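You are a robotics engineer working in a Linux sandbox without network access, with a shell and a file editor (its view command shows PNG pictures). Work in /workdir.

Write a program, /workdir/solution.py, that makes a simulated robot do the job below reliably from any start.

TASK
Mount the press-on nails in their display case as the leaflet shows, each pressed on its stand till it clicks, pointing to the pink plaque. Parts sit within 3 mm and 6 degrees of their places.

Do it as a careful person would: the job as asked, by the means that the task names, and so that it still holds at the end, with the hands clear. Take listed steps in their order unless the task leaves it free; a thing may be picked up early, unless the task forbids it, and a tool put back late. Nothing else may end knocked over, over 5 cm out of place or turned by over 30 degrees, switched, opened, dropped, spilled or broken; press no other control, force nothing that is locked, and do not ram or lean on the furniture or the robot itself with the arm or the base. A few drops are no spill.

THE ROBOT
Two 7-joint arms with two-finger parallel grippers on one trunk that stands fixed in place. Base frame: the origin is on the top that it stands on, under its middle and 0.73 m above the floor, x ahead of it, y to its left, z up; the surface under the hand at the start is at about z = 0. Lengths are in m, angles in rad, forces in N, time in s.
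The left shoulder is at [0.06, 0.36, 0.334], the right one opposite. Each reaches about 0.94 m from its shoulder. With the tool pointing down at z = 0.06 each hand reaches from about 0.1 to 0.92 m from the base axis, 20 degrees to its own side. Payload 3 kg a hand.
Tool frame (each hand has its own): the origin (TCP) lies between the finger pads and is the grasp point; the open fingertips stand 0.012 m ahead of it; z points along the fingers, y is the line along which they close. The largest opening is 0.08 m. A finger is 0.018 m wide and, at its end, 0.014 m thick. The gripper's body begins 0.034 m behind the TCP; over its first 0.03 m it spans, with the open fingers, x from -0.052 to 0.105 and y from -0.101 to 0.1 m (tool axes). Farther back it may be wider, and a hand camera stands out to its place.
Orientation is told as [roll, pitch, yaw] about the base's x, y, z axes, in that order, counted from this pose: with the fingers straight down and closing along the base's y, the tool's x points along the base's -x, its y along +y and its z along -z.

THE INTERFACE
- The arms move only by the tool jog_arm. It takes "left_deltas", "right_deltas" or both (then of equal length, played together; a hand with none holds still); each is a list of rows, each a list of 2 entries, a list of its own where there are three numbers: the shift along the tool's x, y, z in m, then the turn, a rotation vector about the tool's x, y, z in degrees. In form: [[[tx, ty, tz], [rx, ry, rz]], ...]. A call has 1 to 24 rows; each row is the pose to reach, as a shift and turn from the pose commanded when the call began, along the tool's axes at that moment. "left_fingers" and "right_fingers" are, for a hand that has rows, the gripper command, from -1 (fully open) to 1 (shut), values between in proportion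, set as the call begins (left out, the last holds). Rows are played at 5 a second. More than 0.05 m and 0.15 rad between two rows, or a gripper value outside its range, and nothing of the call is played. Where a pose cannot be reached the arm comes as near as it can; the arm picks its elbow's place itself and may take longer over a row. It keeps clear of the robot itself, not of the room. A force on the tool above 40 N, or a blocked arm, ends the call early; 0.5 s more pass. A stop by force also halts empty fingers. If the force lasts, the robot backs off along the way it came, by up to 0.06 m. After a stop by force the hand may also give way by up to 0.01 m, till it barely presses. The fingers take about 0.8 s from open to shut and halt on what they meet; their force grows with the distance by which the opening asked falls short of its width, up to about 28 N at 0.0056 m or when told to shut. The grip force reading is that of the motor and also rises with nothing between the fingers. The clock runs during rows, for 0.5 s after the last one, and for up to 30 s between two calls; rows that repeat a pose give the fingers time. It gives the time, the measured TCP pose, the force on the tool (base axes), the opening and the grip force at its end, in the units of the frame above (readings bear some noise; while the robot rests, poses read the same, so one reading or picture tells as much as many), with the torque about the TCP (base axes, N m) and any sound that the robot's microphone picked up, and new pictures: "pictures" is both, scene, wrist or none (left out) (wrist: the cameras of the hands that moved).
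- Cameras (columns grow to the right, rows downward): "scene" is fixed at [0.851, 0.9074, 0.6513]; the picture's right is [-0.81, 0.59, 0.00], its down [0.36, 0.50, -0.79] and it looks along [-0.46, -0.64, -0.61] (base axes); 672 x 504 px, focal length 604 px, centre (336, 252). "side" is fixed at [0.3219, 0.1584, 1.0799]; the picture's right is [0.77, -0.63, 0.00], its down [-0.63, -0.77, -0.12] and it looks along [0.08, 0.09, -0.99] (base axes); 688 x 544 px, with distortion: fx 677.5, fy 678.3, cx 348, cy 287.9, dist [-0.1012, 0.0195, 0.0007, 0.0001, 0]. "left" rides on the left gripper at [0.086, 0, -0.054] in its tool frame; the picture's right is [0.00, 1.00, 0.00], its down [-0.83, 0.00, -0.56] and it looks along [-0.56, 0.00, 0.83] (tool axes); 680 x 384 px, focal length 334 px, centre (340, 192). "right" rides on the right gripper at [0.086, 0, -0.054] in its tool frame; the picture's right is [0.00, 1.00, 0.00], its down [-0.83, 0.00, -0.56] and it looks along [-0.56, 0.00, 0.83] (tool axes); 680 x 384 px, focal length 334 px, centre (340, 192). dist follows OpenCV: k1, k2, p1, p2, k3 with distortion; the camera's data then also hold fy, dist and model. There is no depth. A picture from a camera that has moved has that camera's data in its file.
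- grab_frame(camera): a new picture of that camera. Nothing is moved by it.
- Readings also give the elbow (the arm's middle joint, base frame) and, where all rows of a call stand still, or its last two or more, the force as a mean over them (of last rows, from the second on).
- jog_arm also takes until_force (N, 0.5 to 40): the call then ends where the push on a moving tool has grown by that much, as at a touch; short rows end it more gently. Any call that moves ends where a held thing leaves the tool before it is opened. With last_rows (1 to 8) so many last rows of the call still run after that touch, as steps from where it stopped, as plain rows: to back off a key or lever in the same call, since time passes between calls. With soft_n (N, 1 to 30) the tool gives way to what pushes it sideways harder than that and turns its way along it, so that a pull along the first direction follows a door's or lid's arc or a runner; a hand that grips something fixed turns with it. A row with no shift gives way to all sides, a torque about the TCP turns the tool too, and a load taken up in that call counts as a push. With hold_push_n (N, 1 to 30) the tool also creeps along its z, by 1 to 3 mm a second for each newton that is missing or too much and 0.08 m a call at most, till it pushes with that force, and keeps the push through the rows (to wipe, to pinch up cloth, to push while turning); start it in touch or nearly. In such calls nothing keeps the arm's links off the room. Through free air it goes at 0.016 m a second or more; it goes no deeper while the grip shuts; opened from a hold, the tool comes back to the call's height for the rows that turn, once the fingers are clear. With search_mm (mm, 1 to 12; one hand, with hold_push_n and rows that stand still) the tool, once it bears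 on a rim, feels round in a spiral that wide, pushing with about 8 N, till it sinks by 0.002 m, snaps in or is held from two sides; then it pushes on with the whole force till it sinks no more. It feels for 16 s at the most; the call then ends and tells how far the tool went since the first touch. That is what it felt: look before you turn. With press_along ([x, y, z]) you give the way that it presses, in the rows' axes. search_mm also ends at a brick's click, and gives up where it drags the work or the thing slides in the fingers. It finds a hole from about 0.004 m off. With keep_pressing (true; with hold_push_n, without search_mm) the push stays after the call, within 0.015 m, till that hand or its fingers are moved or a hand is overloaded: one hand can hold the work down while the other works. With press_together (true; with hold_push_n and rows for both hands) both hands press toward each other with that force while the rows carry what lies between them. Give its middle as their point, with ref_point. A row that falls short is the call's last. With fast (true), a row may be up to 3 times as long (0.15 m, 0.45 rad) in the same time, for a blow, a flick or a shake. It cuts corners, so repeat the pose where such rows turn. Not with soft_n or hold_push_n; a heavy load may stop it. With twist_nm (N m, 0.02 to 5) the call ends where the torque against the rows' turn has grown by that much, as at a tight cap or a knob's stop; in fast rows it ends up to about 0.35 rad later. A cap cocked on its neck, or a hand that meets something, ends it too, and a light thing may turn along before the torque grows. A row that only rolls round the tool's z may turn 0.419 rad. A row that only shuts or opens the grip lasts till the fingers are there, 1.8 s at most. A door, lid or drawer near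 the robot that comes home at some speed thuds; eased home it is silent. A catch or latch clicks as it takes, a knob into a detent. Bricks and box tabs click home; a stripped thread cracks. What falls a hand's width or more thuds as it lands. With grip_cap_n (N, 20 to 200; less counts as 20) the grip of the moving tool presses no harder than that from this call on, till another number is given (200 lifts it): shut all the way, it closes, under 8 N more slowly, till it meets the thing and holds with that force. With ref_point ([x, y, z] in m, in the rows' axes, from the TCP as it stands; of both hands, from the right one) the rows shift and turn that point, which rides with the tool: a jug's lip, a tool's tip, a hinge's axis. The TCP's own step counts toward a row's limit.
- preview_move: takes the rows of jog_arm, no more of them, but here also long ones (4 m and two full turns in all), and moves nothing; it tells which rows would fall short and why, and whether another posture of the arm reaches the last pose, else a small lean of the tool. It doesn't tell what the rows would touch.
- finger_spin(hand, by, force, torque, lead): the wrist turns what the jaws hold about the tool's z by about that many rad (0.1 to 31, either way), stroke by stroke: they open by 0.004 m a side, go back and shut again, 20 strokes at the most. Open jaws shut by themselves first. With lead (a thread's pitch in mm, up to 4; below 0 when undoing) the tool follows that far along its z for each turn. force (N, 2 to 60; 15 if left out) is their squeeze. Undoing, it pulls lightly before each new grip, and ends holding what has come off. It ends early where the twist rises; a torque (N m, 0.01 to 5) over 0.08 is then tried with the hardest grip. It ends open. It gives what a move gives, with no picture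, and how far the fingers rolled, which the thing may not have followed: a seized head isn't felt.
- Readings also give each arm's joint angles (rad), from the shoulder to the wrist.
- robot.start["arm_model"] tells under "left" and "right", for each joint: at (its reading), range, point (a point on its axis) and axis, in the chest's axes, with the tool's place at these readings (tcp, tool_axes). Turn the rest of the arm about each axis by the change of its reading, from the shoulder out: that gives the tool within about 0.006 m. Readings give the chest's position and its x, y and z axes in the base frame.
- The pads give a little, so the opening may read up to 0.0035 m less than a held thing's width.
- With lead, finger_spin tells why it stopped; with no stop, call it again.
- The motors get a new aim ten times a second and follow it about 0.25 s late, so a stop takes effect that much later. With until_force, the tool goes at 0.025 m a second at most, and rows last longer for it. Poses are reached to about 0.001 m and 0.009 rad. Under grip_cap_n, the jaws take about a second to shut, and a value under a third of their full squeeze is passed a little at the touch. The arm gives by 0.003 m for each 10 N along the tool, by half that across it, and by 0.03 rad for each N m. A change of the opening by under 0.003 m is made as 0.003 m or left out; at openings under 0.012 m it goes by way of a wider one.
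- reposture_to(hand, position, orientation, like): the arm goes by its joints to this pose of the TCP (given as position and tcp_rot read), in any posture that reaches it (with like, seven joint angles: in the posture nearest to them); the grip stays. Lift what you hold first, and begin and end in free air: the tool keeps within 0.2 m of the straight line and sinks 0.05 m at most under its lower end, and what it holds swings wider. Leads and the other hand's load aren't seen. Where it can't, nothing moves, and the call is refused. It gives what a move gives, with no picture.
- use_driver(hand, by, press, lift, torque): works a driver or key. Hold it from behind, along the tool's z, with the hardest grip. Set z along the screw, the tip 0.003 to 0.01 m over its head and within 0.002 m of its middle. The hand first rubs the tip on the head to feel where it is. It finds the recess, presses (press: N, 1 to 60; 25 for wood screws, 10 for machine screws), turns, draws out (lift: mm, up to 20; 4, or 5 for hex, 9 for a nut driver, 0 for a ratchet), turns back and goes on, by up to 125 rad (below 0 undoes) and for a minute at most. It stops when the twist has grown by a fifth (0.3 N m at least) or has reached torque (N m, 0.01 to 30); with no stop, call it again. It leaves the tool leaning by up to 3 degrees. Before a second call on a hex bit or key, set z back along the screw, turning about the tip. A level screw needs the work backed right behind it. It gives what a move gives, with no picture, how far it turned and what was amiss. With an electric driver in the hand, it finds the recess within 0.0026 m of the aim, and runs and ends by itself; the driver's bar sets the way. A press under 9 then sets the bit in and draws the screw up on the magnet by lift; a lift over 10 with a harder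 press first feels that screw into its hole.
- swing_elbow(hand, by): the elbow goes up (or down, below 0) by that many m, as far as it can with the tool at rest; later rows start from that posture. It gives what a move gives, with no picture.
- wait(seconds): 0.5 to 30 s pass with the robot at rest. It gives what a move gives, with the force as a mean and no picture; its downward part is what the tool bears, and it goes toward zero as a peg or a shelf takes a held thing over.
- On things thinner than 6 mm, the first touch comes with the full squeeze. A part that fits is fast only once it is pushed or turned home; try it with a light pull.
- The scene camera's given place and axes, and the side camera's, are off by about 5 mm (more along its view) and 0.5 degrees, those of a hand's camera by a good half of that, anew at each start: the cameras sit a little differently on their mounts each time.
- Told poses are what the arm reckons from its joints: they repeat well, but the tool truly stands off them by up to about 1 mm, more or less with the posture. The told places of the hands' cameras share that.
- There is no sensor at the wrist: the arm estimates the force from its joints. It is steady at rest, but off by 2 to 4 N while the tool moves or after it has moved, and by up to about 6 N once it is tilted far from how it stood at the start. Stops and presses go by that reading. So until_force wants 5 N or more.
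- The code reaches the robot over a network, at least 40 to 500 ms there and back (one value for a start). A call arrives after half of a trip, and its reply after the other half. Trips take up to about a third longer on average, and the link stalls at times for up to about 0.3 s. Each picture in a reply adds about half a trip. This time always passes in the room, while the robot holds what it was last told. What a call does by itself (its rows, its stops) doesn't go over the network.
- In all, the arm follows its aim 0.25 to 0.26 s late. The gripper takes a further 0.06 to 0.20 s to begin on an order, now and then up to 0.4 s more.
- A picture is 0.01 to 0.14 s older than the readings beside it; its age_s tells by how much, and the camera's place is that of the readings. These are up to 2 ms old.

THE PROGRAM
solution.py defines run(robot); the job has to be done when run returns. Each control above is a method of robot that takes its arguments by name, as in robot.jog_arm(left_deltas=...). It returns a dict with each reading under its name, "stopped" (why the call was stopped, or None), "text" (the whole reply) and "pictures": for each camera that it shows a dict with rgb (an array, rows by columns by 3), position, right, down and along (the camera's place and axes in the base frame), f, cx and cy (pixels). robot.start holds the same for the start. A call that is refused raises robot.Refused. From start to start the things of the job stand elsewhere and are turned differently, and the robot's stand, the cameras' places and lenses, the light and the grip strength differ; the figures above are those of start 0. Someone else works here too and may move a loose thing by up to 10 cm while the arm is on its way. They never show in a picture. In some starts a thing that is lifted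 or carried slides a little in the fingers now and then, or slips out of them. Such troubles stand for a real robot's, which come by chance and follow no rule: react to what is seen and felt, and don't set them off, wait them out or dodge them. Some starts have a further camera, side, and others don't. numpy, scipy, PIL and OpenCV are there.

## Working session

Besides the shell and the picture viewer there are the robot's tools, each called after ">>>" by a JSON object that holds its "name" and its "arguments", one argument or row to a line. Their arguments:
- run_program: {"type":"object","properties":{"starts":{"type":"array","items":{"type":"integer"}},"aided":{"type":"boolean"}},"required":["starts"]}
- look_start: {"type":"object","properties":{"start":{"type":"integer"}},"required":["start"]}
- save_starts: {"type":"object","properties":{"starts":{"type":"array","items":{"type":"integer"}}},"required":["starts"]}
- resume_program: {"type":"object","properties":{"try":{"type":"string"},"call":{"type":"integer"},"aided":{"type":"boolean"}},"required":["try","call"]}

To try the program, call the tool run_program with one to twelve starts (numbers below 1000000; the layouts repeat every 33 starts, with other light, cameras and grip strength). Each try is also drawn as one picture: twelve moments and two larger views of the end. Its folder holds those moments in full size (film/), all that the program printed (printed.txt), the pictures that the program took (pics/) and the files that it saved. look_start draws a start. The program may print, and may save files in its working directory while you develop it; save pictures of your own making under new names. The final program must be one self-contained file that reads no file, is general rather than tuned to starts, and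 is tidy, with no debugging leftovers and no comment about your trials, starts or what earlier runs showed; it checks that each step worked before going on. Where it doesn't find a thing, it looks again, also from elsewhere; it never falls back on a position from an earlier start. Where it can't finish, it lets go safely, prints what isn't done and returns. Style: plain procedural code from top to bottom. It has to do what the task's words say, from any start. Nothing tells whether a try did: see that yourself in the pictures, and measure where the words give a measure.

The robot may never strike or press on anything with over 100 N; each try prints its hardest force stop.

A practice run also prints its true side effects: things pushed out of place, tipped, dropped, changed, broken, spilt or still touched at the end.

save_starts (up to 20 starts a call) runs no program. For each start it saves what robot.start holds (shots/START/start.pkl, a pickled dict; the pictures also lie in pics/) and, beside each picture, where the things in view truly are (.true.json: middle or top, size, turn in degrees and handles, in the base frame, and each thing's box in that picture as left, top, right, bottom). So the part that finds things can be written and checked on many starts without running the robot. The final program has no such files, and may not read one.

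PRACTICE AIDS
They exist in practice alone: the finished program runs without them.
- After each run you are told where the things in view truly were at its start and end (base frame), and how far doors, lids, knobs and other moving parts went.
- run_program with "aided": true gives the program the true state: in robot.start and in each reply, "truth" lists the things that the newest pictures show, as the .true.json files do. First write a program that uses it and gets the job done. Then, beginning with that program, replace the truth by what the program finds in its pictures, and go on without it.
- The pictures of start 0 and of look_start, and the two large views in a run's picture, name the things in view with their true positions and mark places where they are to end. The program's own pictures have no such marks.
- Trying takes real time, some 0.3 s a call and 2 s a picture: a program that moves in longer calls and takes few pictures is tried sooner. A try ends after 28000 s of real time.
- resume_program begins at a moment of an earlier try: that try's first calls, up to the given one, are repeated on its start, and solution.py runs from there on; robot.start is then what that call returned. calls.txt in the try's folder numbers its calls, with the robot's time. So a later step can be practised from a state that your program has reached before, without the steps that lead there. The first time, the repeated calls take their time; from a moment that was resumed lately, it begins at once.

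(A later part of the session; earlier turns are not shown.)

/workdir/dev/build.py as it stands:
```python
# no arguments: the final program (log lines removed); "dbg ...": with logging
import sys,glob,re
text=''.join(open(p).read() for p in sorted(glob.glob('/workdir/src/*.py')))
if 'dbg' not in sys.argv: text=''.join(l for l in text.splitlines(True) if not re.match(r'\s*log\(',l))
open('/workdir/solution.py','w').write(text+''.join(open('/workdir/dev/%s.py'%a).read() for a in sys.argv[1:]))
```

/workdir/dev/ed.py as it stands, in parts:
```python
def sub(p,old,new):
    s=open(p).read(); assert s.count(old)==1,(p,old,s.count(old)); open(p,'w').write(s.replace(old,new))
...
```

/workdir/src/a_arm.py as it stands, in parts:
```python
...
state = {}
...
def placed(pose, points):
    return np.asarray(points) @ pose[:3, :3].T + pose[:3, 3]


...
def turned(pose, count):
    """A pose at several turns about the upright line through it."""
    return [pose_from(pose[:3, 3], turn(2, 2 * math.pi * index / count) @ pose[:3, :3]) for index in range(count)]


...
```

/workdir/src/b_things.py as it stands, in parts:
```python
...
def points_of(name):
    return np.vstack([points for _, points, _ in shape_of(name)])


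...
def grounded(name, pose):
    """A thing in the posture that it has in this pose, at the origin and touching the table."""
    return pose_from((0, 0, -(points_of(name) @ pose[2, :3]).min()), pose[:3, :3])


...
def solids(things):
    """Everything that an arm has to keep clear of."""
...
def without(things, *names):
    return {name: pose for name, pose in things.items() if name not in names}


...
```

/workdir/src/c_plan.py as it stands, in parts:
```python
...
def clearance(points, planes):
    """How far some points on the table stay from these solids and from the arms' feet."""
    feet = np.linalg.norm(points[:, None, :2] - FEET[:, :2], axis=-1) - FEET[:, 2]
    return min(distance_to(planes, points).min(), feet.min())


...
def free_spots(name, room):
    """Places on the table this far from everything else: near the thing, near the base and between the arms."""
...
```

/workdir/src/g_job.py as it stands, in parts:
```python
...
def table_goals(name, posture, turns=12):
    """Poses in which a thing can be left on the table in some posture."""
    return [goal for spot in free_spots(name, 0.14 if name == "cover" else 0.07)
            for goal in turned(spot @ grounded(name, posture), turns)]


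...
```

```bash
cd /workdir && cat src/b_things.py; cat dev/k6all.sh; cat /tmp/k6_after.txt | head -40
```

```text
# ---------------------------------------------------------------- the things

NAILS = ("red", "blue", "white", "purple", "green")  # as in the leaflet, from the left behind the plaque
STANDS = tuple(f"stand {number}" for number in range(5))
TABLE_EDGE, WALL = -0.29, 0.56
PITCH = 0.038
PLINTH = 0.014
ON_RIB = 0.0302
ON_STAND = 0.058
END_OPENING, END_GRIP = 0.042, 0.0256  # the openings to ask before and for a grip on a nail's ends
LYING = at(z=0.0107, pitch=1.8)  # a stand on its side
TOPPLED = [at(0, 0.034, 0.027, roll=math.pi / 2), at(z=0.068, roll=math.pi)]  # the cover on its side and on its top


def box(length, width, bottom, top, y=0.0):
    """Points along the long edges of a box."""
    return np.array([[x, y + side * width / 2, z] for x in np.linspace(-length / 2, length / 2, 9)
                     for side in (-1, 1) for z in (bottom, top)])


def rings(*profile, x=0.0):
    """Points on circles round an upright axis, each given by radius and height."""
    return np.array([[x + radius * math.cos(angle), radius * math.sin(angle), z] for radius, z in profile
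                     for angle in np.arange(0, 2 * math.pi, math.pi / 12)])


def part(tint, points, wall=0.0):
    """A convex piece of a shape. A flat one tops a wall this high, or is the mouth of a hole if below 0."""
    return tint, points, wall


def shell(tint, width, stations=slice(None)):
    """The two halves of a nail, which arches over its x and points along its -y."""
    outline = ((0.0148, 0.42), (0.0125, 0.75), (0.009, 0.95), (0.003, 1), (-0.003, 0.94), (-0.0075, 0.77),
               (-0.011, 0.56), (-0.015, 0.17))
    half = np.array([[out * width / 2, y, top - 0.0064 * out ** 1.6 - 4.8 * y ** 2]
                     for y, share in outline[stations] for out in np.linspace(0, share, 4) for top in (0.003, 0.0039)])
    return [part(tint, half), part(tint, half * (-1, 1, 1))]


def finger_pads(width):
    corners = ((0.0091, -0.0054), (0.0089, 0.0092), (0.0057, 0.012))
    pad = np.array([[way * x, width / 2 + y, z] for x, z in corners
                    for way, back in ((1, 0.0093), (-1, 0.0081)) for y in (0.0002, back)])
    return [part("dark", pad), part("dark", pad * (1, -1, 1))]


# Each shape lists its parts from the bottom up.
SHAPES = {
    "leaflet": [part("pale", box(0.42, 0.193, 0, 0)),
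                part("pale", np.vstack([box(0.42, 0.193, 0, 0), box(0.42, 0.04, 0.265, 0.265, 0.0765)]))],
    "base": [part("dark", box(0.2255, 0.0695, PLINTH, PLINTH), PLINTH),
             part("plaque", box(0.101, 0.007, PLINTH, PLINTH, -0.0307), PLINTH),
             part("white", box(0.2032, 0.0472, 0.021, 0.021), 0.007)]
    + [part("dark", rings((0.0112, 0.021), x=index * PITCH), -0.007) for index in range(-2, 3)],
    "rack": [part("wood", box(0.124, 0.16, 0.01, 0.01), 0.003)],
    "cover": [part("cover", box(0.21, 0.054, 0, 0.068))],
    "stand": [part("gold", rings((0.011, 0.0011), (0.011, 0.0075))),
              part("gold", rings((0.006, 0.0075), (0.006, 0.0295), (0.0025, 0.033))),
              part("gold", rings((0.0024, 0.033), (0.0024, 0.043))),
              part("white", rings((0.0026, 0.043), (0.0026, 0.0444), (0.0012, 0.047)))],
    "red": shell("red", 0.0177),
    "blue": shell("blue", 0.0149),
    "white": shell("snow", 0.0161),
    "purple": shell("purple", 0.0149, slice(6)) + shell("snow", 0.0149, slice(5, None)),
    "green": shell("green", 0.0137)}
RIB = box(0.009, 0.035, -0.02, 0.002)  # with some room round it
RIBS = [at(x, side * y, ON_RIB) for side in (1, -1)  # where a rib may stand on the rack, whichever way round that is
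        for x, y in ((-0.04, 0.05), (0, 0.05), (0.04, 0.05), (-0.022, 0.04), (0.022, 0.04))]
COVER_RIM = ([part("rim", box(0.2102, 0.003, 0, 0.0027, side * 0.0257)) for side in (1, -1)]
             + [part("rim", box(0.003, 0.0544, 0, 0.0027) + (side * 0.1036, 0, 0)) for side in (1, -1)])


def shape_of(name):
    return SHAPES[name.split()[0]]


def points_of(name):
    return np.vstack([points for _, points, _ in shape_of(name)])


def is_upright(pose):
    return pose[2, 2] > 0.9


def is_on_side(pose):
    return abs(pose[2, 1]) > 0.9


def grounded(name, pose):
    """A thing in the posture that it has in this pose, at the origin and touching the table."""
    return pose_from((0, 0, -(points_of(name) @ pose[2, :3]).min()), pose[:3, :3])


def seat(index):
    """Where a stand belongs, in the base's axes."""
    return at((index - 2) * PITCH, 0, PLINTH)


MAST_FOOT = rings((0.042, 0), (0.042, 0.09))
MAST_PLATE = box(0.184, 0.052, 0.09, 0.104) - (0.018, 0, 0)


def room_point(along, inward, height=0.0):
    """A point given along the wall and toward it."""
    return along * state["along"] + inward * state["inward"] + (0, 0, height)


def bounds(points, yaw=0.0, lean=0.0):
    """Six planes that bound some points and all below them; the one in front may lean back."""
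    normals = np.array([[1, 0, 0], [-1, 0, 0], [0, 1, 0], [0, -1, 0], [0, 0, 1], [0, -math.cos(lean), math.sin(lean)]])
    normals = normals @ turn(2, yaw).T
    return np.c_[normals, (points @ normals.T).max(0)]


def free_ribs():
    """The ribs that the nails have left, in the rack's axes."""
    known = {**state["last seen"], **state["things"]}
    return [rib for nail, rib in state["ribs"].items() if not is_on_rib(known[nail])]


def solids(things):
    """Everything that an arm has to keep clear of."""
    wall = pose_from(room_point(0.3, WALL), np.c_[state["along"], state["inward"], (0, 0, 1)])
    blocks = [box(3, 1, 0, 2, 0.5), box(3, 0.22, 0, 0.13)]
    if "leaflet" not in things:
        blocks += [box(0.8, 0.55, 0, 0.27) + (0.15, 0, 0), box(3, 3, 0, 0.085)]
    shelf = np.array([[*-state["inward"], 0.13 - WALL]] * 3 + [[0, 0, -1, -0.71]] * 3)
    found = [shelf, bounds(MAST_FOOT), bounds(MAST_PLATE)]
    found += [bounds(placed(wall, block), yaw_of(wall)) for block in blocks]
    for name, pose in things.items():
        points, yaw = points_of(name), yaw_of(pose)
        if name in STANDS and is_upright(pose):
            points, yaw = points[np.linalg.norm(points[:, :2], axis=1) < 0.007], yaw_of(things.get("base", pose))
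        if name == "base":
            found.append(bounds(placed(pose, points[points[:, 2] > PLINTH]), yaw))
            points = points[points[:, 2] <= PLINTH]
        if name == "rack":
            found += [bounds(placed(pose @ rib, RIB), yaw) for rib in state["ribs"].values()]
        found.append(bounds(placed(pose, points), yaw, 0.52 if name == "leaflet" else 0.0))
    return np.array(found)


def without(things, *names):
    return {name: pose for name, pose in things.items() if name not in names}


def distance_to(planes, points):
    """How far each point is from the nearest of these solids."""
    sides = planes.swapaxes(0, 1)
    over = sides[..., :3] @ points.reshape(-1, 3).T - sides[..., 3:]
    return over.max(0).min(0).reshape(points.shape[:-1])


def floor_under(point, planes):
    """The height of what lies below a point."""
    heights = np.arange(0, point[2], 0.0005)
    return heights[distance_to(planes, np.outer(heights, (0, 0, 1)) + point * (1, 1, 0)) <= 0].max(initial=0)


def place_of(name):
    """Where a nail or the cover belongs, in the base's axes."""
    return at(z=PLINTH) if name == "cover" else seat(NAILS.index(name)) @ at(0, -0.0018, ON_STAND - PLINTH)
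cd /workdir/dev; export OMP_NUM_THREADS=1
timeout 560 python3 k6.py $(seq 0 2 32) > /tmp/k6a.txt 2>&1 & timeout 560 python3 k6.py $(seq 1 2 32) > /tmp/k6b.txt 2>&1; wait; sort -n /tmp/k6a.txt /tmp/k6b.txt | cut -c1-300 | head -50
0 l 93.0 35.6 SLIDE base r1.5 Rr4/-0.30 press r 4o Br4/-0.15 <white inf -> 3.7 rack> SLIDE rack r1.1 31s
1 l 11.2 6.2 <stand 1 5.6 -> 2.3 stand 1> <red inf -> 2.3 cover> 45s
2 r 39.6 25.4 SLIDE base l2.1 Br7/0.30 <green 8.8 -> 3.3 rack> SLIDE rack r0.5 24s
3 l 158.4 56.3 SLIDE base l2.5 Rr5/0.30 press r 6o <blue 10.1 -> 8.5 rack> SLIDE rack l0.4 Br7/-0.42 press b 16/0.25o Wl5/0.30 press w 6o press p 5o press g 3o Cl3/-0.45@-0.03 49s
4 l 118.6 54.8 SLIDE base l3.1 Sl5/-0.45 <stand 3 5.8 -> 4.2 stand 3> <stand 0 8.0 -> 4.0 stand 0> press r 3o <blue inf -> 5.5 rack> SLIDE rack r2.2 press b 4o <white inf -> 28.0 rack> SLIDE rack r3.0 <white 26.0 -> 22.0 white> Wr14/0.15 Wl5/0.45 press w 4o press p 4o <green inf -> 5.6 rack> SLIDE r
5 l 43.0 22.7 SLIDE base r2.9 <purple inf -> 3.0 rack> SLIDE rack r1.3 33s
6 l 38.6 16.9 SLIDE base r0.7 Sl4/-0.45 <purple 7.7 -> 2.5 rack> SLIDE rack r0.9 25s
7 l 14.3 9.3 Bl5/-0.30 3s
8 r 12.8 7.8 <stand 1 11.3 -> 10.5 cover> Sl10/-0.70 95s
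9 r 19.7 14.7 Sl6/0.75 Br5/0.15 Wr5/0.15 Cl6/-0.20@-0.09 16s
10 l 10.4 5.4 4s
11 r 27.4 17.0 SLIDE base l0.6 Wr4/0.15 27s
12 l 7.6 2.6 Sl5/0.90 <white inf -> 2.3 rack> SLIDE rack l0.4 9s
13 l 20.1 15.1 <white 7.7 -> 3.0 rack> SLIDE rack r1.6 <purple 5.8 -> 2.7 rack> SLIDE rack r1.5 Gr5/-0.30 24s
14 l 22.0 17.0 <blue inf -> 3.1 rack> SLIDE rack r1.2 <purple inf -> 2.6 rack> SLIDE rack r1.2 23s
15 r 24.1 12.1 SLIDE base l0.7 Sl4/-0.45 Sl6/-0.70 Rr4/0.30 22s
16 r 13.6 8.6 <stand 3 18.1 -> 17.2 stand 3> Sl15/1.10 Gr5/0.30 15s
17 l 31.1 18.2 SLIDE base l0.6 <purple inf -> 3.3 rack> SLIDE rack r3.2 30s
18 r 40.3 28.5 SLIDE base l2.5 Sr5/0.75 <red 5.4 -> 4.5 red> <blue 6.8 -> 5.0 blue> Wl4/0.30 Gr5/0.30 32s
19 r 27.4 21.1 SLIDE base l1.2 Br5/0.30 <white 5.2 -> 3.4 rack> SLIDE rack r1.7 26s
20 l 69.3 31.9 SLIDE base l5.5 press r 3o press b 3o press w 3o press p 4o press g 4o 30s
21 r 94.3 35.8 SLIDE base l0.6 <blue 5.5 -> 4.5 blue> <white 10.5 -> 2.6 rack> SLIDE rack r0.4 <purple 15.6 -> 4.1 purple> <green inf -> 6.8 green> press g 3o 37s
22 r 24.1 17.5 SLIDE base l1.6 Gr4/0.30 25s
23 l 84.9 41.8 SLIDE base r2.3 Rl7/0.45 press r 21/0.45 Bl5/0.30 press b 5o press w 3o 52s
24 l 16.8 11.8 <blue inf -> 2.7 rack> SLIDE rack l1.6 6s
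25 l 98.6 36.9 SLIDE base r1.8 press p 3o <green 7.8 -> 7.4 rack> SLIDE rack l0.0 Gl6/0.45 press g 9o 52s
26 r 78.2 53.6 SLIDE base l11.6 <stand 3 11.7 -> 11.3 cover> Sr10/1.10 <red 6.3 -> 6.0 red> press r 4o <blue 8.5 -> 5.3 blue> <white 9.3 -> 3.2 rack> SLIDE rack r0.3 <purple 16.5 -> 3.3 rack> SLIDE rack r0.6 <green 7.2 -> 6.0 green> 128s
27 l 19.2 13.0 SLIDE base r0.9 Br5/0.30 28s
28 l 46.3 31.6 SLIDE base r6.1 <blue inf -> 5.0 rack> SLIDE rack l1.3 Pr4/-0.15 Cr3@0.06 36s
29 l 13.8 8.8 <purple 7.1 -> 2.9 rack> SLIDE rack r2.2 3s
30 r 4.7 -0.3 2s
31 r 95.6 42.9 SLIDE base l2.0 <blue 5.2 -> 4.7 blue> <white 7.8 -> 5.3 white> <purple 7.2 -> 5.8 purple> Gr7/0.45 press g 4o 44s
32 l 11.0 6.0 4s
```

```bash
cd /workdir && cp -r src old/src_ctx16 && cat dev/ed.py && python3 - <<'E'
import sys
sys.path.insert(0,'/workdir/dev')
from ed import *
sub(G, '''    """Poses in which a thing can be left on the table in some posture."""
    return [goal for spot in free_spots(name, 0.14 if name == "cover" else 0.07)
            for goal in turned(spot @ grounded(name, posture), turns)]
''', '''    """Poses in which a thing can be left on the table in some posture, clear of the other things."""
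    planes = solids(without(state["things"], name))
    goals = [goal for spot in free_spots(name, 0.14 if name == "cover" else 0.07)
             for goal in turned(spot @ grounded(name, posture), turns)]
    gaps = [clearance(placed(goal, points_of(name)) * (1, 1, 0) + (0, 0, 0.005), planes) for goal in goals]
    return [goal for goal, gap in zip(goals, gaps) if gap >= min(0.02, max(gaps) - 0.003)]
''')
E
python3 dev/build.py dbg && bash dev/k6all.sh > /tmp/k6_new.txt; diff <(sed 's/ [0-9]*s$//' /tmp/k6_after.txt) <(sed 's/ [0-9]*s$//' /tmp/k6_new.txt) | cut -c1-250 | head -30; wc -l /tmp/k6_new.txt
```

```text
def sub(p,old,new):
    s=open(p).read(); assert s.count(old)==1,(p,old,s.count(old)); open(p,'w').write(s.replace(old,new))
def cut(p,a,b,new):
    s=open(p).read(); i=s.index(a); j=s.index(b,i); open(p,'w').write(s[:i]+new+s[j:])
A,B,C,D,E,F,G=['/workdir/src/%s.py'%n for n in 'a_arm b_things c_plan d_move e_see f_find g_job'.split()]
33 /tmp/k6_new.txt
```

```bash
cd /workdir && python3 dev/build.py && awk 'length>120' solution.py | head; grep -n "log(\|truth\|open(\|print(" solution.py | head; wc solution.py; sed -n 1,207p solution.py
```

```text
946:# A tint lies along a stretch of log(red / green), log(blue / green), and within a range of log brightness,
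963:    red, green, blue = np.log(cv2.GaussianBlur(rgb, (0, 0), 0.8) + 4).transpose(2, 0, 1)
1334:    greenness = np.log((view["rgb"][..., 1] + 4) / (view["rgb"][..., 0] + 4))
2018:        print(trouble)
2052:            print(f"{step}: {trouble}")
2059:        print("Not done: " + ", ".join(step for step, _, _ in steps_left()))
 2059 12839 99660 solution.py
"""Mounts the press-on nails in their display case: five stands, five nails, then the cover."""
import collections
import itertools
import math

import cv2
import numpy as np
from scipy.sparse.csgraph import dijkstra
from scipy.spatial.transform import Rotation

state = {}


class Trouble(Exception):
    """A step didn't go as it should."""


# ---------------------------------------------------------------- poses, as 4 x 4 matrices

def turn(axis, angle):
    """Rotation matrices about a coordinate axis."""
    cos, sin = np.cos(angle), np.sin(angle)
    i, j = (axis + 1) % 3, (axis + 2) % 3
    matrix = np.zeros(np.shape(angle) + (3, 3))
    matrix[..., axis, axis] = 1
    matrix[..., i, i] = matrix[..., j, j] = cos
    matrix[..., j, i] = sin
    matrix[..., i, j] = -sin
    return matrix


def pose_from(place, axes):
    pose = np.eye(4)
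    pose[:3, :3], pose[:3, 3] = axes, place
    return pose


def at(x=0.0, y=0.0, z=0.0, yaw=0.0, pitch=0.0, roll=0.0):
    return pose_from((x, y, z), turn(2, yaw) @ turn(1, pitch) @ turn(0, roll))


def nudge(change):
    """The pose for a shift and a rotation vector."""
    return pose_from(change[:3], Rotation.from_rotvec(change[3:]).as_matrix())


def between(start, end):
    """The shift and rotation vector from one pose to another, in the axes of the first."""
    change = inverse(start) @ end
    return np.r_[change[:3, 3], Rotation.from_matrix(change[:3, :3]).as_rotvec()]


def inverse(pose):
    return pose_from(-pose[:3, 3] @ pose[:3, :3], pose[:3, :3].T)


def placed(pose, points):
    return np.asarray(points) @ pose[:3, :3].T + pose[:3, 3]


def yaw_of(pose):
    return math.atan2(-pose[0, 1], pose[1, 1]) if abs(pose[2, 1]) < 0.99 else math.atan2(pose[1, 0], pose[0, 0])


def apart(first, second):
    """The distance between two poses, seen from above."""
    return np.linalg.norm(first[:2, 3] - second[:2, 3])


def difference(first, second):
    """How far one pose is from another; a turn counts as the shift of a point 0.05 m away."""
    return np.linalg.norm(between(first, second) * (1, 1, 1, 0.05, 0.05, 0.05))


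def turned(pose, count):
    """A pose at several turns about the upright line through it."""
    return [pose_from(pose[:3, 3], turn(2, 2 * math.pi * index / count) @ pose[:3, :3]) for index in range(count)]


def wrap(angle):
    return (angle + math.pi) % (2 * math.pi) - math.pi


# ---------------------------------------------------------------- the robot

SIDE = {"left": 1, "right": -1}
OTHER = {"left": "right", "right": "left"}
LOW = np.array([-2.862, -1.728, -2.862, 0.105, -2.862, -0.576, -3.648])
HIGH = np.array([2.862, 1.728, 2.862, 3.037, 2.862, 3.124, 2.077])
UPPER_ARM = np.array([0.0825, 0, 0.316])
FOREARM = np.array([-0.0825, 0, 0.384])
WRIST = np.array([-0.088, 0, 0.2072])
DOWNWARD = at(pitch=math.pi)
CAMERA = at(0.0864, 0, -0.0538, pitch=-0.597) @ at(yaw=math.pi / 2)

# Balls that fill an arm: link, place in the link's axes, radius.
ARM_BALLS = np.array(
    [[0, 0, 0.073, 0.014, 0.059], [0, 0, -0.06, 0, 0.055], [0, 0.01, 0, -0.08, 0.068], [1, 0, 0, 0.08, 0.065],
     [1, 0, 0, 0.16, 0.058], [2, -0.065, 0, -0.08, 0.058], [2, 0, 0.05, 0, 0.06], [2, 0, -0.05, 0, 0.06],
     [3, -0.05, 0, 0.06, 0.06], [3, -0.0825, 0, 0.12, 0.058], [3, -0.0825, 0, 0.18, 0.058],
     [4, 0, 0.06, -0.15, 0.04], [4, 0, 0.085, -0.08, 0.036], [4, 0, 0.08, 0.003, 0.047], [4, 0, 0, 0, 0.053],
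     [5, -0.045, 0, 0, 0.048], [5, -0.087, 0, -0.031, 0.044], [5, -0.087, 0, 0.02, 0.045],
     [6, 0, 0, -0.125, 0.046], [6, 0, 0.06, -0.125, 0.031], [6, -0.034, 0, -0.051, 0.02],
     [6, -0.034, 0, -0.075, 0.02], [6, 0.086, 0, -0.065, 0.024]]
    + [[6, 0, y, -0.072, 0.031] for y in np.linspace(-0.071, 0.071, 5)]
    + [[6, 0, y, -0.052, 0.018] for y in np.linspace(-0.083, 0.083, 7)])
# Balls that fill the arms' feet and the mast between them: place, radius, and how far off the robot keeps its arms.
TRUNK_BALLS = np.array(
    [[x, 0.36 * side, *rest] for side in (1, -1) for x, *rest in
     ((0.06, 0.03, 0.075, 0.108), (0.06, 0.085, 0.068, 0.108), (0.06, 0.14, 0.06, 0.107), (0.06, 0.2, 0.06, 0.082),
      (-0.02, 0.04, 0.09, 0.11))]
    + [[0.02 - 0.2 * z, 0, z, 0.015, 0.022] for z in np.arange(0.1, 1.1, 0.035)])
# Circles that cover the ground under the arms' feet: place, radius.
FEET = np.array([[x, y * side, radius] for side in (1, -1)
                 for x, y, radius in ((0.06, 0.36, 0.075), (-0.02, 0.36, 0.09), (0.052, 0.295, 0.03))])


def shoulder(hand):
    return np.array([0.06, 0.36 * SIDE[hand], 0.334])


def link_frames(hand, joints):
    """Origin and axes of the seven links; the last is the tool."""
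    axes = [np.eye(3)]
    for i in range(7):
        angle = joints[..., i]
        axes.append(axes[-1] @ (turn(1, angle) if i % 2 else turn(2, -SIDE[hand] * angle)))
    root = shoulder(hand) + 0 * axes[1][..., 0]
    elbow = root + axes[3] @ UPPER_ARM
    wrist = elbow + axes[4] @ FOREARM
    return list(zip([root, root, elbow, elbow, wrist, wrist, wrist + axes[6] @ WRIST], axes[1:]))


def postures(hand, tool):
    """The joint angles that give this tool pose, for many angles of the last joint."""
    sign = -SIDE[hand]
    q7 = np.arange(LOW[6] + 0.03, HIGH[6], 0.05)
    sixth = tool[:3, :3] @ turn(2, -sign * q7)
    span = tool[:3, 3] - sixth @ WRIST - shoulder(hand)
    a, b = np.linalg.norm(UPPER_ARM), np.linalg.norm(FOREARM)
    bend = math.atan2(UPPER_ARM[0], UPPER_ARM[2]) - math.atan2(FOREARM[0], FOREARM[2])
    with np.errstate(invalid="ignore"):
        q4 = bend + np.arccos(((span ** 2).sum(1) - a * a - b * b) / (2 * a * b))
        span4 = turn(1, -q4) @ UPPER_ARM + FOREARM
        span6 = np.einsum("nij,ni->nj", sixth, span)
        twist = np.arcsin(-span6[:, 1] / span4[:, 0])
    found = []
    for q5 in (twist, math.pi - twist):
        q6 = np.arctan2(span4[:, 0] * np.cos(q5), span4[:, 2]) - np.arctan2(span6[:, 0], span6[:, 2])
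        third = sixth @ turn(1, -q6) @ turn(2, -q5) @ turn(1, -q4)
        for s in (1, -1):
            q1 = np.arctan2(s * third[:, 1, 2], s * third[:, 0, 2])
            q2 = s * np.arccos(np.clip(third[:, 2, 2], -1, 1))
            q3 = np.arctan2(s * third[:, 2, 1], -s * third[:, 2, 0])
            found.append(np.stack([sign * q1, q2, sign * q3, q4, sign * q5, q6, q7], 1))
    middle = (LOW + HIGH) / 2
    joints = middle + wrap(np.concatenate(found) - middle)
    return joints[((joints > LOW) & (joints < HIGH)).all(1)]


def lowered(hand, joints, depth):
    """The postures to which a jog straight down leads, as it turns the joints no more than it has to."""
    for _ in range(4):
        frames = link_frames(hand, joints)
        axes = np.stack([own[..., 1] if i % 2 else -SIDE[hand] * own[..., 2] for i, (_, own) in enumerate(frames)], 1)
        levers = frames[6][0][:, None] - np.stack([frames[i][0] for i in (0, 0, 0, 3, 4, 5, 6)], 1)
        motion = np.concatenate([np.cross(axes, levers), axes], -1)
        upward = (motion @ np.linalg.inv(motion.swapaxes(1, 2) @ motion + 1e-6 * np.eye(6)))[..., 2]
        joints = joints - upward * depth / 4
    return joints


def arm_balls(hand, joints):
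    """Where the arm's balls are; the left arm mirrors the right one up to the hand."""
    centres = []
    for link, (origin, axes) in enumerate(link_frames(hand, joints)):
        own = ARM_BALLS[ARM_BALLS[:, 0] == link, 1:4] * (1, 1 if link == 6 else -SIDE[hand], 1)
        centres.append(origin[..., None, :] + own @ axes.swapaxes(-1, -2))
    return np.concatenate(centres, -2)


def gaps(centres, radii, others, other_radii):
    """For each posture, the smallest gap between two sets of balls."""
    squares = ((centres ** 2).sum(-1)[..., None] + (others ** 2).sum(-1)[..., None, :]
               - 2 * centres @ others.swapaxes(-1, -2))
    return (np.sqrt(np.abs(squares)) - radii[:, None] - other_radii).min((-1, -2))


def own_gap(hand, joints, other_joints):
    """For each posture, how much nearer the robot would let the arm come to the rest of it."""
    centres, radii = arm_balls(hand, joints), ARM_BALLS[:, 4]
    others = np.vstack([TRUNK_BALLS[:, :3], arm_balls(OTHER[hand], other_joints)])
    return np.minimum(gaps(centres[:, 4:], radii[4:], others, np.r_[TRUNK_BALLS[:, 4], radii + 0.023]),
                      gaps(centres[:, 13:], radii[13:], centres[:, :5], radii[:5] + 0.024))


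def joints_of(hand):
    return np.array(state["reading"][hand + "_joint angles"])


def tool_of(hand):
    roll, pitch, yaw = state["reading"][hand + "_tcp_rot"]
    return at(*state["reading"][hand + "_position"], yaw, pitch, roll) @ DOWNWARD


def width_of(hand):
    return state["reading"][hand + "_width"]
```

```bash
cd /workdir && cat src/d_move.py | grep -v "^ *log("
```

```text
# ---------------------------------------------------------------- moving

def act(control, **arguments):
    """Call a control and keep track of the readings and of what is in the hand."""
    reply = getattr(state["robot"], control)(**arguments)
    state["reading"].update(reply)
    if "snap" in str(reply.get("heard")):
        state["clicked"].update(name for name in NAILS if name in state["placed"] or is_held(name))
    held = state["held"]
    if held:
        state["things"][held["name"]] = tool_of(held["hand"]) @ inverse(held["hold"])
        width = width_of(held["hand"])
        if width < held["asked"] + 0.0005 or "left the tool" in (reply.get("stopped") or ""):
            state["held"] = None
            state["aim"][held["hand"]] = tool_of(held["hand"])
            forget(held["name"])
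            raise Trouble(f"the {held['name']} slipped out of the fingers")
        if abs(width - held["width"]) > 0.0015:
            held["tries"] = 0
    return reply


def is_held(name):
    return bool(state["held"]) and state["held"]["name"] == name


def forget(name):
    """A thing is no longer where it was; if it lay on the rack, that may have been moved with it."""
    things = state["things"]
    if name in things:
        pose = state["last seen"][name] = things.pop(name)
        if "rack" in things and apart(pose, things["rack"]) < 0.11 and pose[2, 3] < 0.024:
            forget("rack")
    state["placed"].pop(name, None)
    state["inspected"] = False


def bumped():
    """Something was in the way, so the cover, the one tall thing that is loose, may have been moved."""
    if not is_held("cover") and "cover" not in state["placed"]:
        forget("cover")


def carried_balls(hand):
    """Balls that fill the fingers and what they hold, in the tool's axes."""
    balls, held = finger_balls(width_of(hand)), state["held"]
    if not held or held["hand"] != hand:
        return balls
    low, high = points_of(held["name"]).min(0), points_of(held["name"]).max(0)
    middles = (low + high) / 2 + np.outer(np.linspace(-0.4, 0.4, 5), (high[0] - low[0], 0, 0))
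    radius = math.hypot(*(high - low)[1:]) / 2
    return np.vstack([balls, np.insert(placed(inverse(held["hold"]), middles), 3, radius, 1)])


def route(hand, goal):
    """Postures that lead to the goal clear of everything, by straight joint moves."""
    start, rng, held = joints_of(hand), state["rng"], state["held"]
    planes, carried = solids(without(state["things"], held and held["name"])), carried_balls(hand)

    def spare(joints):
        tips, axes = link_frames(hand, joints)[6]
        load = distance_to(planes, tips[:, None] + carried[:, :3] @ axes.swapaxes(1, 2)) - carried[:, 3]
        room = np.minimum(room_gap(hand, joints, planes), load.min(1))
        return np.minimum(own_gap(hand, joints, joints_of(OTHER[hand])) - 0.02, room - 0.025)

    ends = np.array([start, goal])
    tight = np.minimum(spare(ends), 0) - 0.002
    edge = min(TABLE_EDGE + 0.08, *link_frames(hand, ends)[6][0] @ state["inward"]) - 0.01 if held else -9

    def is_clear(a, b):
        joints = np.linspace(a, b, int(np.abs(b - a).max() / 0.04) + 2)
        needed = np.minimum((tight + 0.04 * np.abs(joints[:, None] - ends).max(-1)).min(1), 0)
        tips = link_frames(hand, joints)[6][0]
        astray = np.linalg.norm(tips - np.linspace(tips[0], tips[-1], len(tips)), axis=1).max()
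        return (astray < 0.17 and tips[:, 2].min() > tips[[0, -1], 2].min() - 0.035
                and (tips @ state["inward"]).min() > edge and (spare(joints) >= needed).all())

    if is_clear(start, goal):
        return [goal]
    for spread in (0.15, 0.3, 0.6, 1.0):
        via = start + rng.uniform(-0.2, 1.2, (1500, 1)).clip(0, 1) * (goal - start) + rng.normal(0, spread, (1500, 7))
        via[::2, [2, 4]] *= 0.3
        via[::2, 5] = math.pi - via[::2, 1] - via[::2, 3]
        via = via[((via > LOW + 0.05) & (via < HIGH - 0.05)).all(1)]
        nodes = np.vstack([ends, via[(spare(via) > 0.005) & (link_frames(hand, via)[6][0][:, 2] > 0.11)][:90]])
        tips, axes = link_frames(hand, nodes)[6]
        cost = np.linalg.norm(nodes[:, None] - nodes, axis=-1) + 2 + axes[:, 2, 2] + 3 * tips[:, 2]
        checked = set()
        for _ in range(400):
            before = dijkstra(cost, indices=0, return_predecessors=True)[1]
            if before[1] < 0:
                break
            chain = [1]
            while chain[0]:
                chain.insert(0, before[chain[0]])
            for a, b in zip(chain, chain[1:]):
                if (a, b) not in checked and not is_clear(nodes[a], nodes[b]):
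                    cost[a, b] = cost[b, a] = 0
                    break
                checked.add((a, b))
            else:
                return list(nodes[chain[1:]])
    state["failed"].append((hand, pose_from(*link_frames(hand, goal)[6])))
    raise Trouble(f"there is no clear way for the {hand} arm")


def travel(hand, goal):
    """Take the arm through free air into a posture, once the other arm is folded away."""
    other = OTHER[hand]
    if np.abs(joints_of(other) - rest_posture(other)).max() > 0.3:
        follow_route(other, rest_posture(other))
    follow_route(hand, goal)


def follow_route(hand, goal):
    """A leg that the robot refuses is gone in halves."""
    legs = route(hand, goal)
    while legs:
        tool = pose_from(*link_frames(hand, legs[0])[6])
        try:
            reply = act("reposture_to", hand=hand, position=tool[:3, 3].tolist(), like=legs[0].tolist(),
                        orientation=Rotation.from_matrix((tool @ DOWNWARD)[:3, :3]).as_euler("xyz").tolist())
        except state["robot"].Refused:
            if np.abs(legs[0] - joints_of(hand)).max() > 0.4 and len(legs) < 12:
                legs.insert(0, (legs[0] + joints_of(hand)) / 2)
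            else:
                move(hand, tool)
                legs.pop(0)
            continue
        state["aim"][hand] = tool_of(hand) if reply["stopped"] else tool
        if reply["stopped"]:
            bumped()
            raise Trouble(f"the {hand} arm was stopped on its way: {reply['stopped']}")
        legs.pop(0)


def jog(hand, *poses, step=0.02, opening=None, **options):
    """Lead the tool straight through some poses and let it come to rest, or stop where the options say."""
    aim = state["aim"][hand]
    rows = []
    for start, end in zip((aim,) + poses, poses):
        change = between(start, end)
        count = int(max(np.linalg.norm(change[:3]) / step, np.linalg.norm(change[3:]) / 0.1)) + 1
        rows += [between(aim, start @ nudge(change * (row + 1) / count)) for row in range(count)]
    rows = [[row[:3].tolist(), np.degrees(row[3:]).tolist()] for row in rows + rows[-1:]]
    if opening is not None:
        options[hand + "_fingers"] = float(np.clip(1 - opening / 0.04, -1, 1))
    reply = act("jog_arm", **{hand + "_deltas": rows}, **options)
    state["aim"][hand] = tool_of(hand) if reply["stopped"] or "out of reach" in reply["text"] else poses[-1]
    return reply


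def move(hand, *poses, **options):
    """Jog through free air, and make sure of getting there."""
    reply = jog(hand, *poses, **options)
    if difference(tool_of(hand), poses[-1]) > 0.004:
        state["failed"].append((hand, poses[-1]))
        if reply["stopped"]:
            bumped()
        raise Trouble(f"the {hand} hand fell short: {reply['stopped'] or 'out of reach'}")


def touch_down(hand, depth, force=6):
    """Sink slowly till the tool meets something, by this depth at most; tells whether it did."""
    goal = at(z=-depth) @ state["aim"][hand]
    reply = jog(hand, goal, step=max(0.0015, depth / 22), until_force=force)
    if "out of reach" in reply["text"] and not reply["stopped"] and difference(tool_of(hand), goal) > 0.007:
        state["failed"].append((hand, goal))
        raise Trouble(f"the {hand} hand can't get low enough")
    return bool(reply["stopped"])


def set_fingers(hand, opening):
    jog(hand, state["aim"][hand], opening=opening)


def rise(hand, height):
    """Go straight up till the tool is at least this high."""
    if tool_of(hand)[2, 3] < height - 0.005:
        jog(hand, at(z=height - state["aim"][hand][2, 3]) @ state["aim"][hand])


def home_in(hand, pose, along, across):
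    """The joints stick, so go up and come down till the tool is this close to a pose, along the pads and across."""
    for _ in range(6):
        off = between(tool_of(hand), pose)
        if abs(off[1]) < across and math.hypot(off[0], off[2] / 2) < along:
            return
        aim = state["aim"][hand] @ nudge(0.8 * off)
        move(hand, at(z=0.006) @ aim, aim, step=0.003)
```

```bash
cd /workdir && cat src/e_see.py | grep -v "^ *log("
```

```text
# ---------------------------------------------------------------- reading pictures

# A tint lies along a stretch of log(red / green), log(blue / green), and within a range of log brightness,
# all counted from the table top's: from, to, spread, darkest, lightest.
TINTS = {"table": ((-0.025, 0.008), (0.05, -0.02), 0.024, -1.0, 1.5),
         "cover": ((-0.08, 0.012), (-0.14, 0.015), 0.022, -0.8, 0.2),
         "white": ((-0.26, 0.045), (-0.15, -0.085), 0.028, -0.55, 1.5),
         "dark": ((-0.22, 0.02), (-0.1, -0.03), 0.07, -5, -0.9),
         "wood": ((0.0, -0.3), (0.12, -0.5), 0.05, -1.4, 1),
         "gold": ((0.1, -0.8), (0.3, -1.5), 0.13, -2, 1),
         "plaque": ((0.2, 0.08), (0.65, 0.38), 0.06, -1.4, 1),
         "red": ((0.7, -0.05), (2.2, 0.4), 0.13, -2.2, 1),
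         "blue": ((-0.35, 0.35), (-1.2, 1.0), 0.12, -2, 1),
         "purple": ((0.0, 0.35), (0.5, 1.2), 0.09, -2, 1),
         "green": ((-0.45, -0.15), (-1.7, -0.5), 0.1, -2, 1)}


def tint_maps(rgb, hand):
    """For each tint, how likely each pixel is to have it."""
    red, green, blue = np.log(cv2.GaussianBlur(rgb, (0, 0), 0.8) + 4).transpose(2, 0, 1)
    colour = np.stack([red - green, blue - green, (red + green + blue) / 3], -1)
    pink = (np.abs(colour[..., 0] + colour[..., 1] - 0.33) < 0.19) & (colour[..., 1] > -0.15) & (colour[..., 2] > 3.6)
    if pink.mean() > 0.06 and not is_held("cover"):
        state["table tint"][hand] = np.median(colour[pink], 0)
    colour -= state["table tint"][hand]
    likely = {}
    for tint, (start, end, spread, darkest, lightest) in TINTS.items():
        stretch = np.float32(end) - np.float32(start)
        off = colour[..., :2] - np.float32(start)
        off -= (off @ stretch / (stretch @ stretch)).clip(0, 1)[..., None] * stretch
        beyond = colour[..., 2].clip(darkest, lightest) - colour[..., 2]
        misfit = (off ** 2).sum(-1) / spread ** 2 + (beyond / 0.12) ** 2
        likely[tint] = (1 + misfit / 6) ** -4
    total = sum(likely.values()) + 0.004
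    likely["pale"] = likely["white"] + likely["dark"] * (colour[..., 2] + 1.6).clip(0, 0.5) * 2
    likely["coolness"] = total * (colour[..., 1] + 0.5 * colour[..., 0])
    green_line = cv2.morphologyEx(colour[..., 1], cv2.MORPH_BLACKHAT, np.ones((15, 15)))
    likely["rim"] = total * ((green_line - 0.04) / 0.08).clip(0, 1)
    return {tint: value / total for tint, value in likely.items()}


def project(view, points):
    """The pixels of some points; far outside the picture for those behind the camera."""
    own = placed(inverse(view["camera"]), points)
    return view["centre"] + view["f"] * own[..., :2] / np.maximum(own[..., 2:], 0.01)


def sample(image, pixels):
    return cv2.remap(image, pixels.astype(np.float32), None, cv2.INTER_LINEAR)


def blank_out(view, points, margin=2):
    """Leave the part of a picture that these points span out of account."""
    ahead = points[placed(inverse(view["camera"]), points)[:, 2] > 0.012]
    if len(ahead) > 2:
        hull = cv2.convexHull(project(view, ahead).round().astype(np.int32))
        cv2.fillConvexPoly(view["open"], hull, 0)
        cv2.polylines(view["open"], [hull], True, 0, 2 * margin)


def nail_white(view):
    """How likely each pixel is to be a nail's white; against the base's cream lining it is told by its cooler shade."""
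    tints, off_base = view["tints"], view["open"].copy()
    if "base" in state["things"]:
        blank_out(dict(view, open=off_base), placed(state["things"]["base"], points_of("base")))
    lining = tints["coolness"][(off_base == 0) & (tints["white"] > 0.5)]
    if len(lining) < 100:
        return tints["pale"]
    return tints["pale"] * ((tints["coolness"] - np.median(lining) - 0.004) / 0.02).clip(np.maximum(off_base, 0.15), 1)


def make_view(picture, hand):
    """A hand's picture with its camera's pose, its tints and the part that the robot doesn't hide."""
    rgb, tool, width = picture["rgb"].astype(np.float32), tool_of(hand), width_of(hand)
    view = {"rgb": rgb, "tool": tool, "width": width, "camera": tool @ state["mount"][hand], "f": picture["f"],
            "centre": np.array([picture["cx"], picture["cy"]]) - 0.5, "tints": tint_maps(rgb, hand),
            "open": np.ones(rgb.shape[:2], np.float32)}
    view["tints"]["snow"] = nail_white(view)
    for side in (1, -1):
        tip = box(0.0176, 0.0146, -0.0056, 0.012, side * (width / 2 + 0.0073))
        root = np.vstack([box(0.021, 0.012, -0.0056, -0.0056, side * (width / 2 + 0.014)),
                          box(0.021, 0.016, -0.03, -0.03, side * (width / 2 + 0.02))])
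        for points in (tip, root):
            blank_out(view, placed(tool, points))
    view["open nearby"] = view["open"].copy()
    others = np.c_[arm_balls(OTHER[hand], joints_of(OTHER[hand])), ARM_BALLS[:, 4]]
    corners = np.vstack([rings((1, 0), (0.7, 0.7), (0.7, -0.7))[::2], [[0, 0, 1]]])
    for ball in np.vstack([TRUNK_BALLS[:, :4], others]):
        blank_out(view, (ball[:3] + ball[3] * corners).clip((-9, -9, 0), 9))
    blank_out(view, MAST_FOOT)
    blank_out(view, MAST_PLATE)
    return view


def outline(view, shape, pose):
    """Points on the shape's plain outline: in its own axes, their outward directions in the picture, their parts."""
    hulls = []
    for _, points, _ in shape:
        pixels = project(view, placed(pose, points))
        corners = cv2.convexHull(pixels.astype(np.float32), returnPoints=False).ravel()
        corners = np.r_[corners, corners[0]]
        sides = np.diff(pixels[corners], axis=0)
        lengths = np.linalg.norm(sides, axis=1) + 1e-9
        hulls.append((points[corners], pixels[corners[:-1]], sides[:, ::-1] * (1, -1) / lengths[:, None], lengths))
    found = []
    for index, ((tint, _, wall), (points, _, normals, lengths)) in enumerate(zip(shape, hulls)):
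        run = np.r_[0, np.cumsum(lengths.clip(0, 100))]
        marks = np.arange(0.5, run[-1], 1 + run[-1] / 300)
        own = np.stack([np.interp(marks, run, points[:, i]) for i in range(3)], 1)
        outward = normals[np.searchsorted(run, marks) - 1]
        pixels = project(view, placed(pose, own))
        plain = ((project(view, placed(pose, own - (0, 0, wall))) - pixels) * outward).sum(1) < 1
        for other, (_, corners, sides, _) in enumerate(hulls):
            if other > index or (other < index and wall >= 0 and shape[other][0] == tint):
                plain &= (pixels @ sides.T - (corners * sides).sum(1)).max(1) > 1
        found.append(np.c_[own, outward, np.full(len(own), index), pixels][plain])
    found = np.vstack(found + [np.full(8, -9)])
    found = found[sample(view["open"], found[None, :, 6:])[0] > 0.99]
    return found[:, :3], found[:, 3:5], found[:, 5].astype(int)


def edges(view, shape, pose, reach):
    """How far outward from the shape's outline the picture's edges lie, in pixels, and how clear they are."""
    own, outward, parts = outline(view, shape, pose)
    if not len(own):
        return own, outward, np.zeros(0), np.zeros(0), np.zeros(0)
    steps = np.arange(-reach - 2, reach + 2.1, 0.5)
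    lines = project(view, placed(pose, own))[:, None] + steps[:, None] * outward[:, None]
    tinted = np.choose(parts[:, None], [sample(view["tints"][tint], lines) for tint, _, _ in shape])
    usable = sample(view["open"], lines)
    drop = (tinted[:, :-8] + tinted[:, 1:-7] - tinted[:, 7:-1] - tinted[:, 8:]) / 2
    agreeing = drop[:, 2 * reach].clip(0, 1)
    if reach > 2:
        drop = drop * usable[:, :-8] * usable[:, 8:] * (1 - 0.6 * (steps[4:-4] / reach) ** 2)
        drop = cv2.GaussianBlur(drop, (5, 1), 0)
        return own, outward, steps[4:-4][drop.argmax(1)], drop.max(1).clip(0, 1), agreeing
    colours = sample(view["rgb"], lines)
    contrast = colours[:, 3:5].mean(1) - colours[:, -5:-3].mean(1)
    slope = np.einsum("nsc,nc->ns", colours[:, 2:-4] - colours[:, 4:-2], contrast).clip(0) ** 2 + 1e-6
    clear = (np.linalg.norm(contrast, axis=1) / (colours.mean((1, 2)) + 10) / 0.5).clip(0, 1)
    return own, outward, slope @ steps[3:-3] / slope.sum(1), clear * (0.3 + 0.7 * agreeing), agreeing


def fit(views, shape, guess, spread, reaches=(12, 8, 5, 3, 3, 2, 2, 2)):
    """Lay a shape on its edges in the pictures; spread is how far it may shift and turn in its own axes."""
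    pose, spread = guess, np.array(spread) + 1e-7
    for reach in reaches:
        slopes, misses, weights = [], [], []
        for view in views:
            own, outward, miss, clear, _ = edges(view, view.get("shape", shape), pose, reach)
            pixels = project(view, placed(pose, own))
            slopes.append(np.stack([((project(view, placed(pose @ nudge(1e-5 * axis), own)) - pixels) * outward).sum(1)
                                    for axis in np.eye(6)], 1) / 1e-5)
            misses.append(miss)
            weights.append(clear)
        slopes, misses, weights = np.vstack(slopes) * spread, np.concatenate(misses), np.concatenate(weights)
        change, scale = np.zeros(6), reach
        for _ in range(8):
            trust = weights / (1 + ((misses - slopes @ change) / scale) ** 2) ** 2 / reach
            change = np.linalg.solve(slopes.T * trust @ slopes + np.eye(6),
                                     slopes.T * trust @ misses - between(guess, pose) / spread)
            scale = max(0.7 * scale, reach / 4)
        pose = pose @ nudge(change * spread)
    return pose


def agreement(views, shape, pose):
    """The share of a shape's outline along which the pictures agree with it."""
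    shares = np.concatenate([edges(view, view.get("shape", shape), pose, 2)[4] for view in views])
    return shares.sum() / (len(shares) + 8)


def calibrate(hand, views):
    """Find from the fingers how the hand's camera sits on its mount."""
    own = [dict(view, camera=state["mount"][hand], shape=finger_pads(view["width"]), open=np.ones_like(view["open"]))
           for view in views]
    back = [dict(view, camera=np.eye(4), shape=[part(tint, placed(inverse(view["camera"]), points))
                                               for tint, points, _ in view["shape"]]) for view in own]
    error = fit(back, None, np.eye(4), [0.003] * 3 + [0.004] * 3, (20, 12, 8, 5, 3, 3, 2, 2, 2))
    state["mount"][hand] = state["mount"][hand] @ inverse(error)
    return agreement(back, None, error)


def hiding(views, *names):
    """Copies of the views in which these things are left out of account."""
    copies = [dict(view, open=view["open"].copy()) for view in views]
    for view in copies:
        for name in set(names) & set(state["things"]):
            points = placed(state["things"][name], points_of(name))
            blank_out(view, np.vstack([points, points * (1, 1, 0)]), 4)
    return copies


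def stencils(shape, pose, cell):
    """For each tint of a shape: its lowest and highest level, and weights that answer to it in a picture from above."""
    parts = [(tint, placed(pose, points)) for tint, points, _ in shape]
    extent = max(np.linalg.norm(points[:, :2], axis=1).max() for _, points in parts)
    rim = int((0.005 + 0.08 * extent) / cell)
    middle = int(extent / cell) + rim + 1
    labels = np.full((2 * middle + 1,) * 2, -1, np.int32)
    tints = list(dict.fromkeys(tint for tint, _ in parts))
    for tint, points in parts:
        hull = cv2.convexHull(((points[:, :2] / cell + middle) * 16).round().astype(np.int32))
        cv2.fillConvexPoly(labels, hull, tints.index(tint), shift=4)
    found, disc = {}, cv2.getStructuringElement(cv2.MORPH_ELLIPSE, (2 * rim + 1,) * 2)
    for index, tint in enumerate(tints):
        inside = labels == index
        around = cv2.dilate(inside.astype(np.uint8), disc) > inside
        heights = next({points[:, 2].min(), points[:, 2].max()} for own, points in parts if own == tint)
        found[tint] = heights, (inside / inside.sum() - around / around.sum()) * math.sqrt(inside.sum())
    total = sum(weights.clip(0).sum() for _, weights in found.values())
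    return {tint: (heights, np.float32(weights / total)) for tint, (heights, weights) in found.items()}


def from_above(views, tint, grid):
    """How much of a tint the views show, on average, at each point of a level grid."""
    total, weight = 0, 0.05
    for view in views:
        pixels = project(view, grid)
        seen = sample(view["open"], pixels)
        total, weight = total + sample(view["tints"][tint], pixels) * seen, weight + seen
    return total / weight


def search(views, shape, posture, middle, radius):
    """The three likeliest poses of a shape near a point, best first, with their scores; posture is how it rests."""
    extent = max(np.linalg.norm(placed(posture, points)[:, :2], axis=1).max() for _, points, _ in shape)
    cell = 0.005 if extent > 0.2 else 0.002
    marks = np.arange(-radius - extent, radius + extent, cell)
    grid = np.stack(np.meshgrid(middle[0] + marks, middle[1] + marks), -1)
    tinted = {tint: np.min([from_above(views, tint, np.insert(grid, 2, height, -1)) for height in heights], 0)
              for tint, (heights, _) in stencils(shape, posture, cell).items()}
    tinted = {tint: cv2.morphologyEx(shares, cv2.MORPH_CLOSE, np.ones((3, 3))) for tint, shares in tinted.items()}
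    yaws = np.linspace(0, 2 * math.pi, 1 if extent < 0.012 else 24 if extent < 0.05 else 72, endpoint=False)
    best, best_yaw = np.full(grid.shape[:2], -1.0), np.zeros(grid.shape[:2])
    for yaw in yaws:
        score = sum(cv2.filter2D(tinted[tint], -1, weights, borderType=cv2.BORDER_CONSTANT)
                    for tint, (_, weights) in stencils(shape, at(yaw=yaw) @ posture, cell).items())
        best_yaw[score > best] = yaw
        best = np.maximum(best, score)
    inward = grid @ state["inward"][:2]
    best[(np.linalg.norm(grid - middle[:2], axis=-1) > radius) | (inward < TABLE_EDGE) | (inward > WALL)] = -1
    found = []
    for _ in range(3):
        peak = np.unravel_index(best.argmax(), best.shape)
        found.append((at(*grid[peak], yaw=best_yaw[peak]) @ posture, best[peak]))
        best[np.linalg.norm(grid - grid[peak], axis=-1) < max(0.02, extent / 3)] = -1
    return found
```

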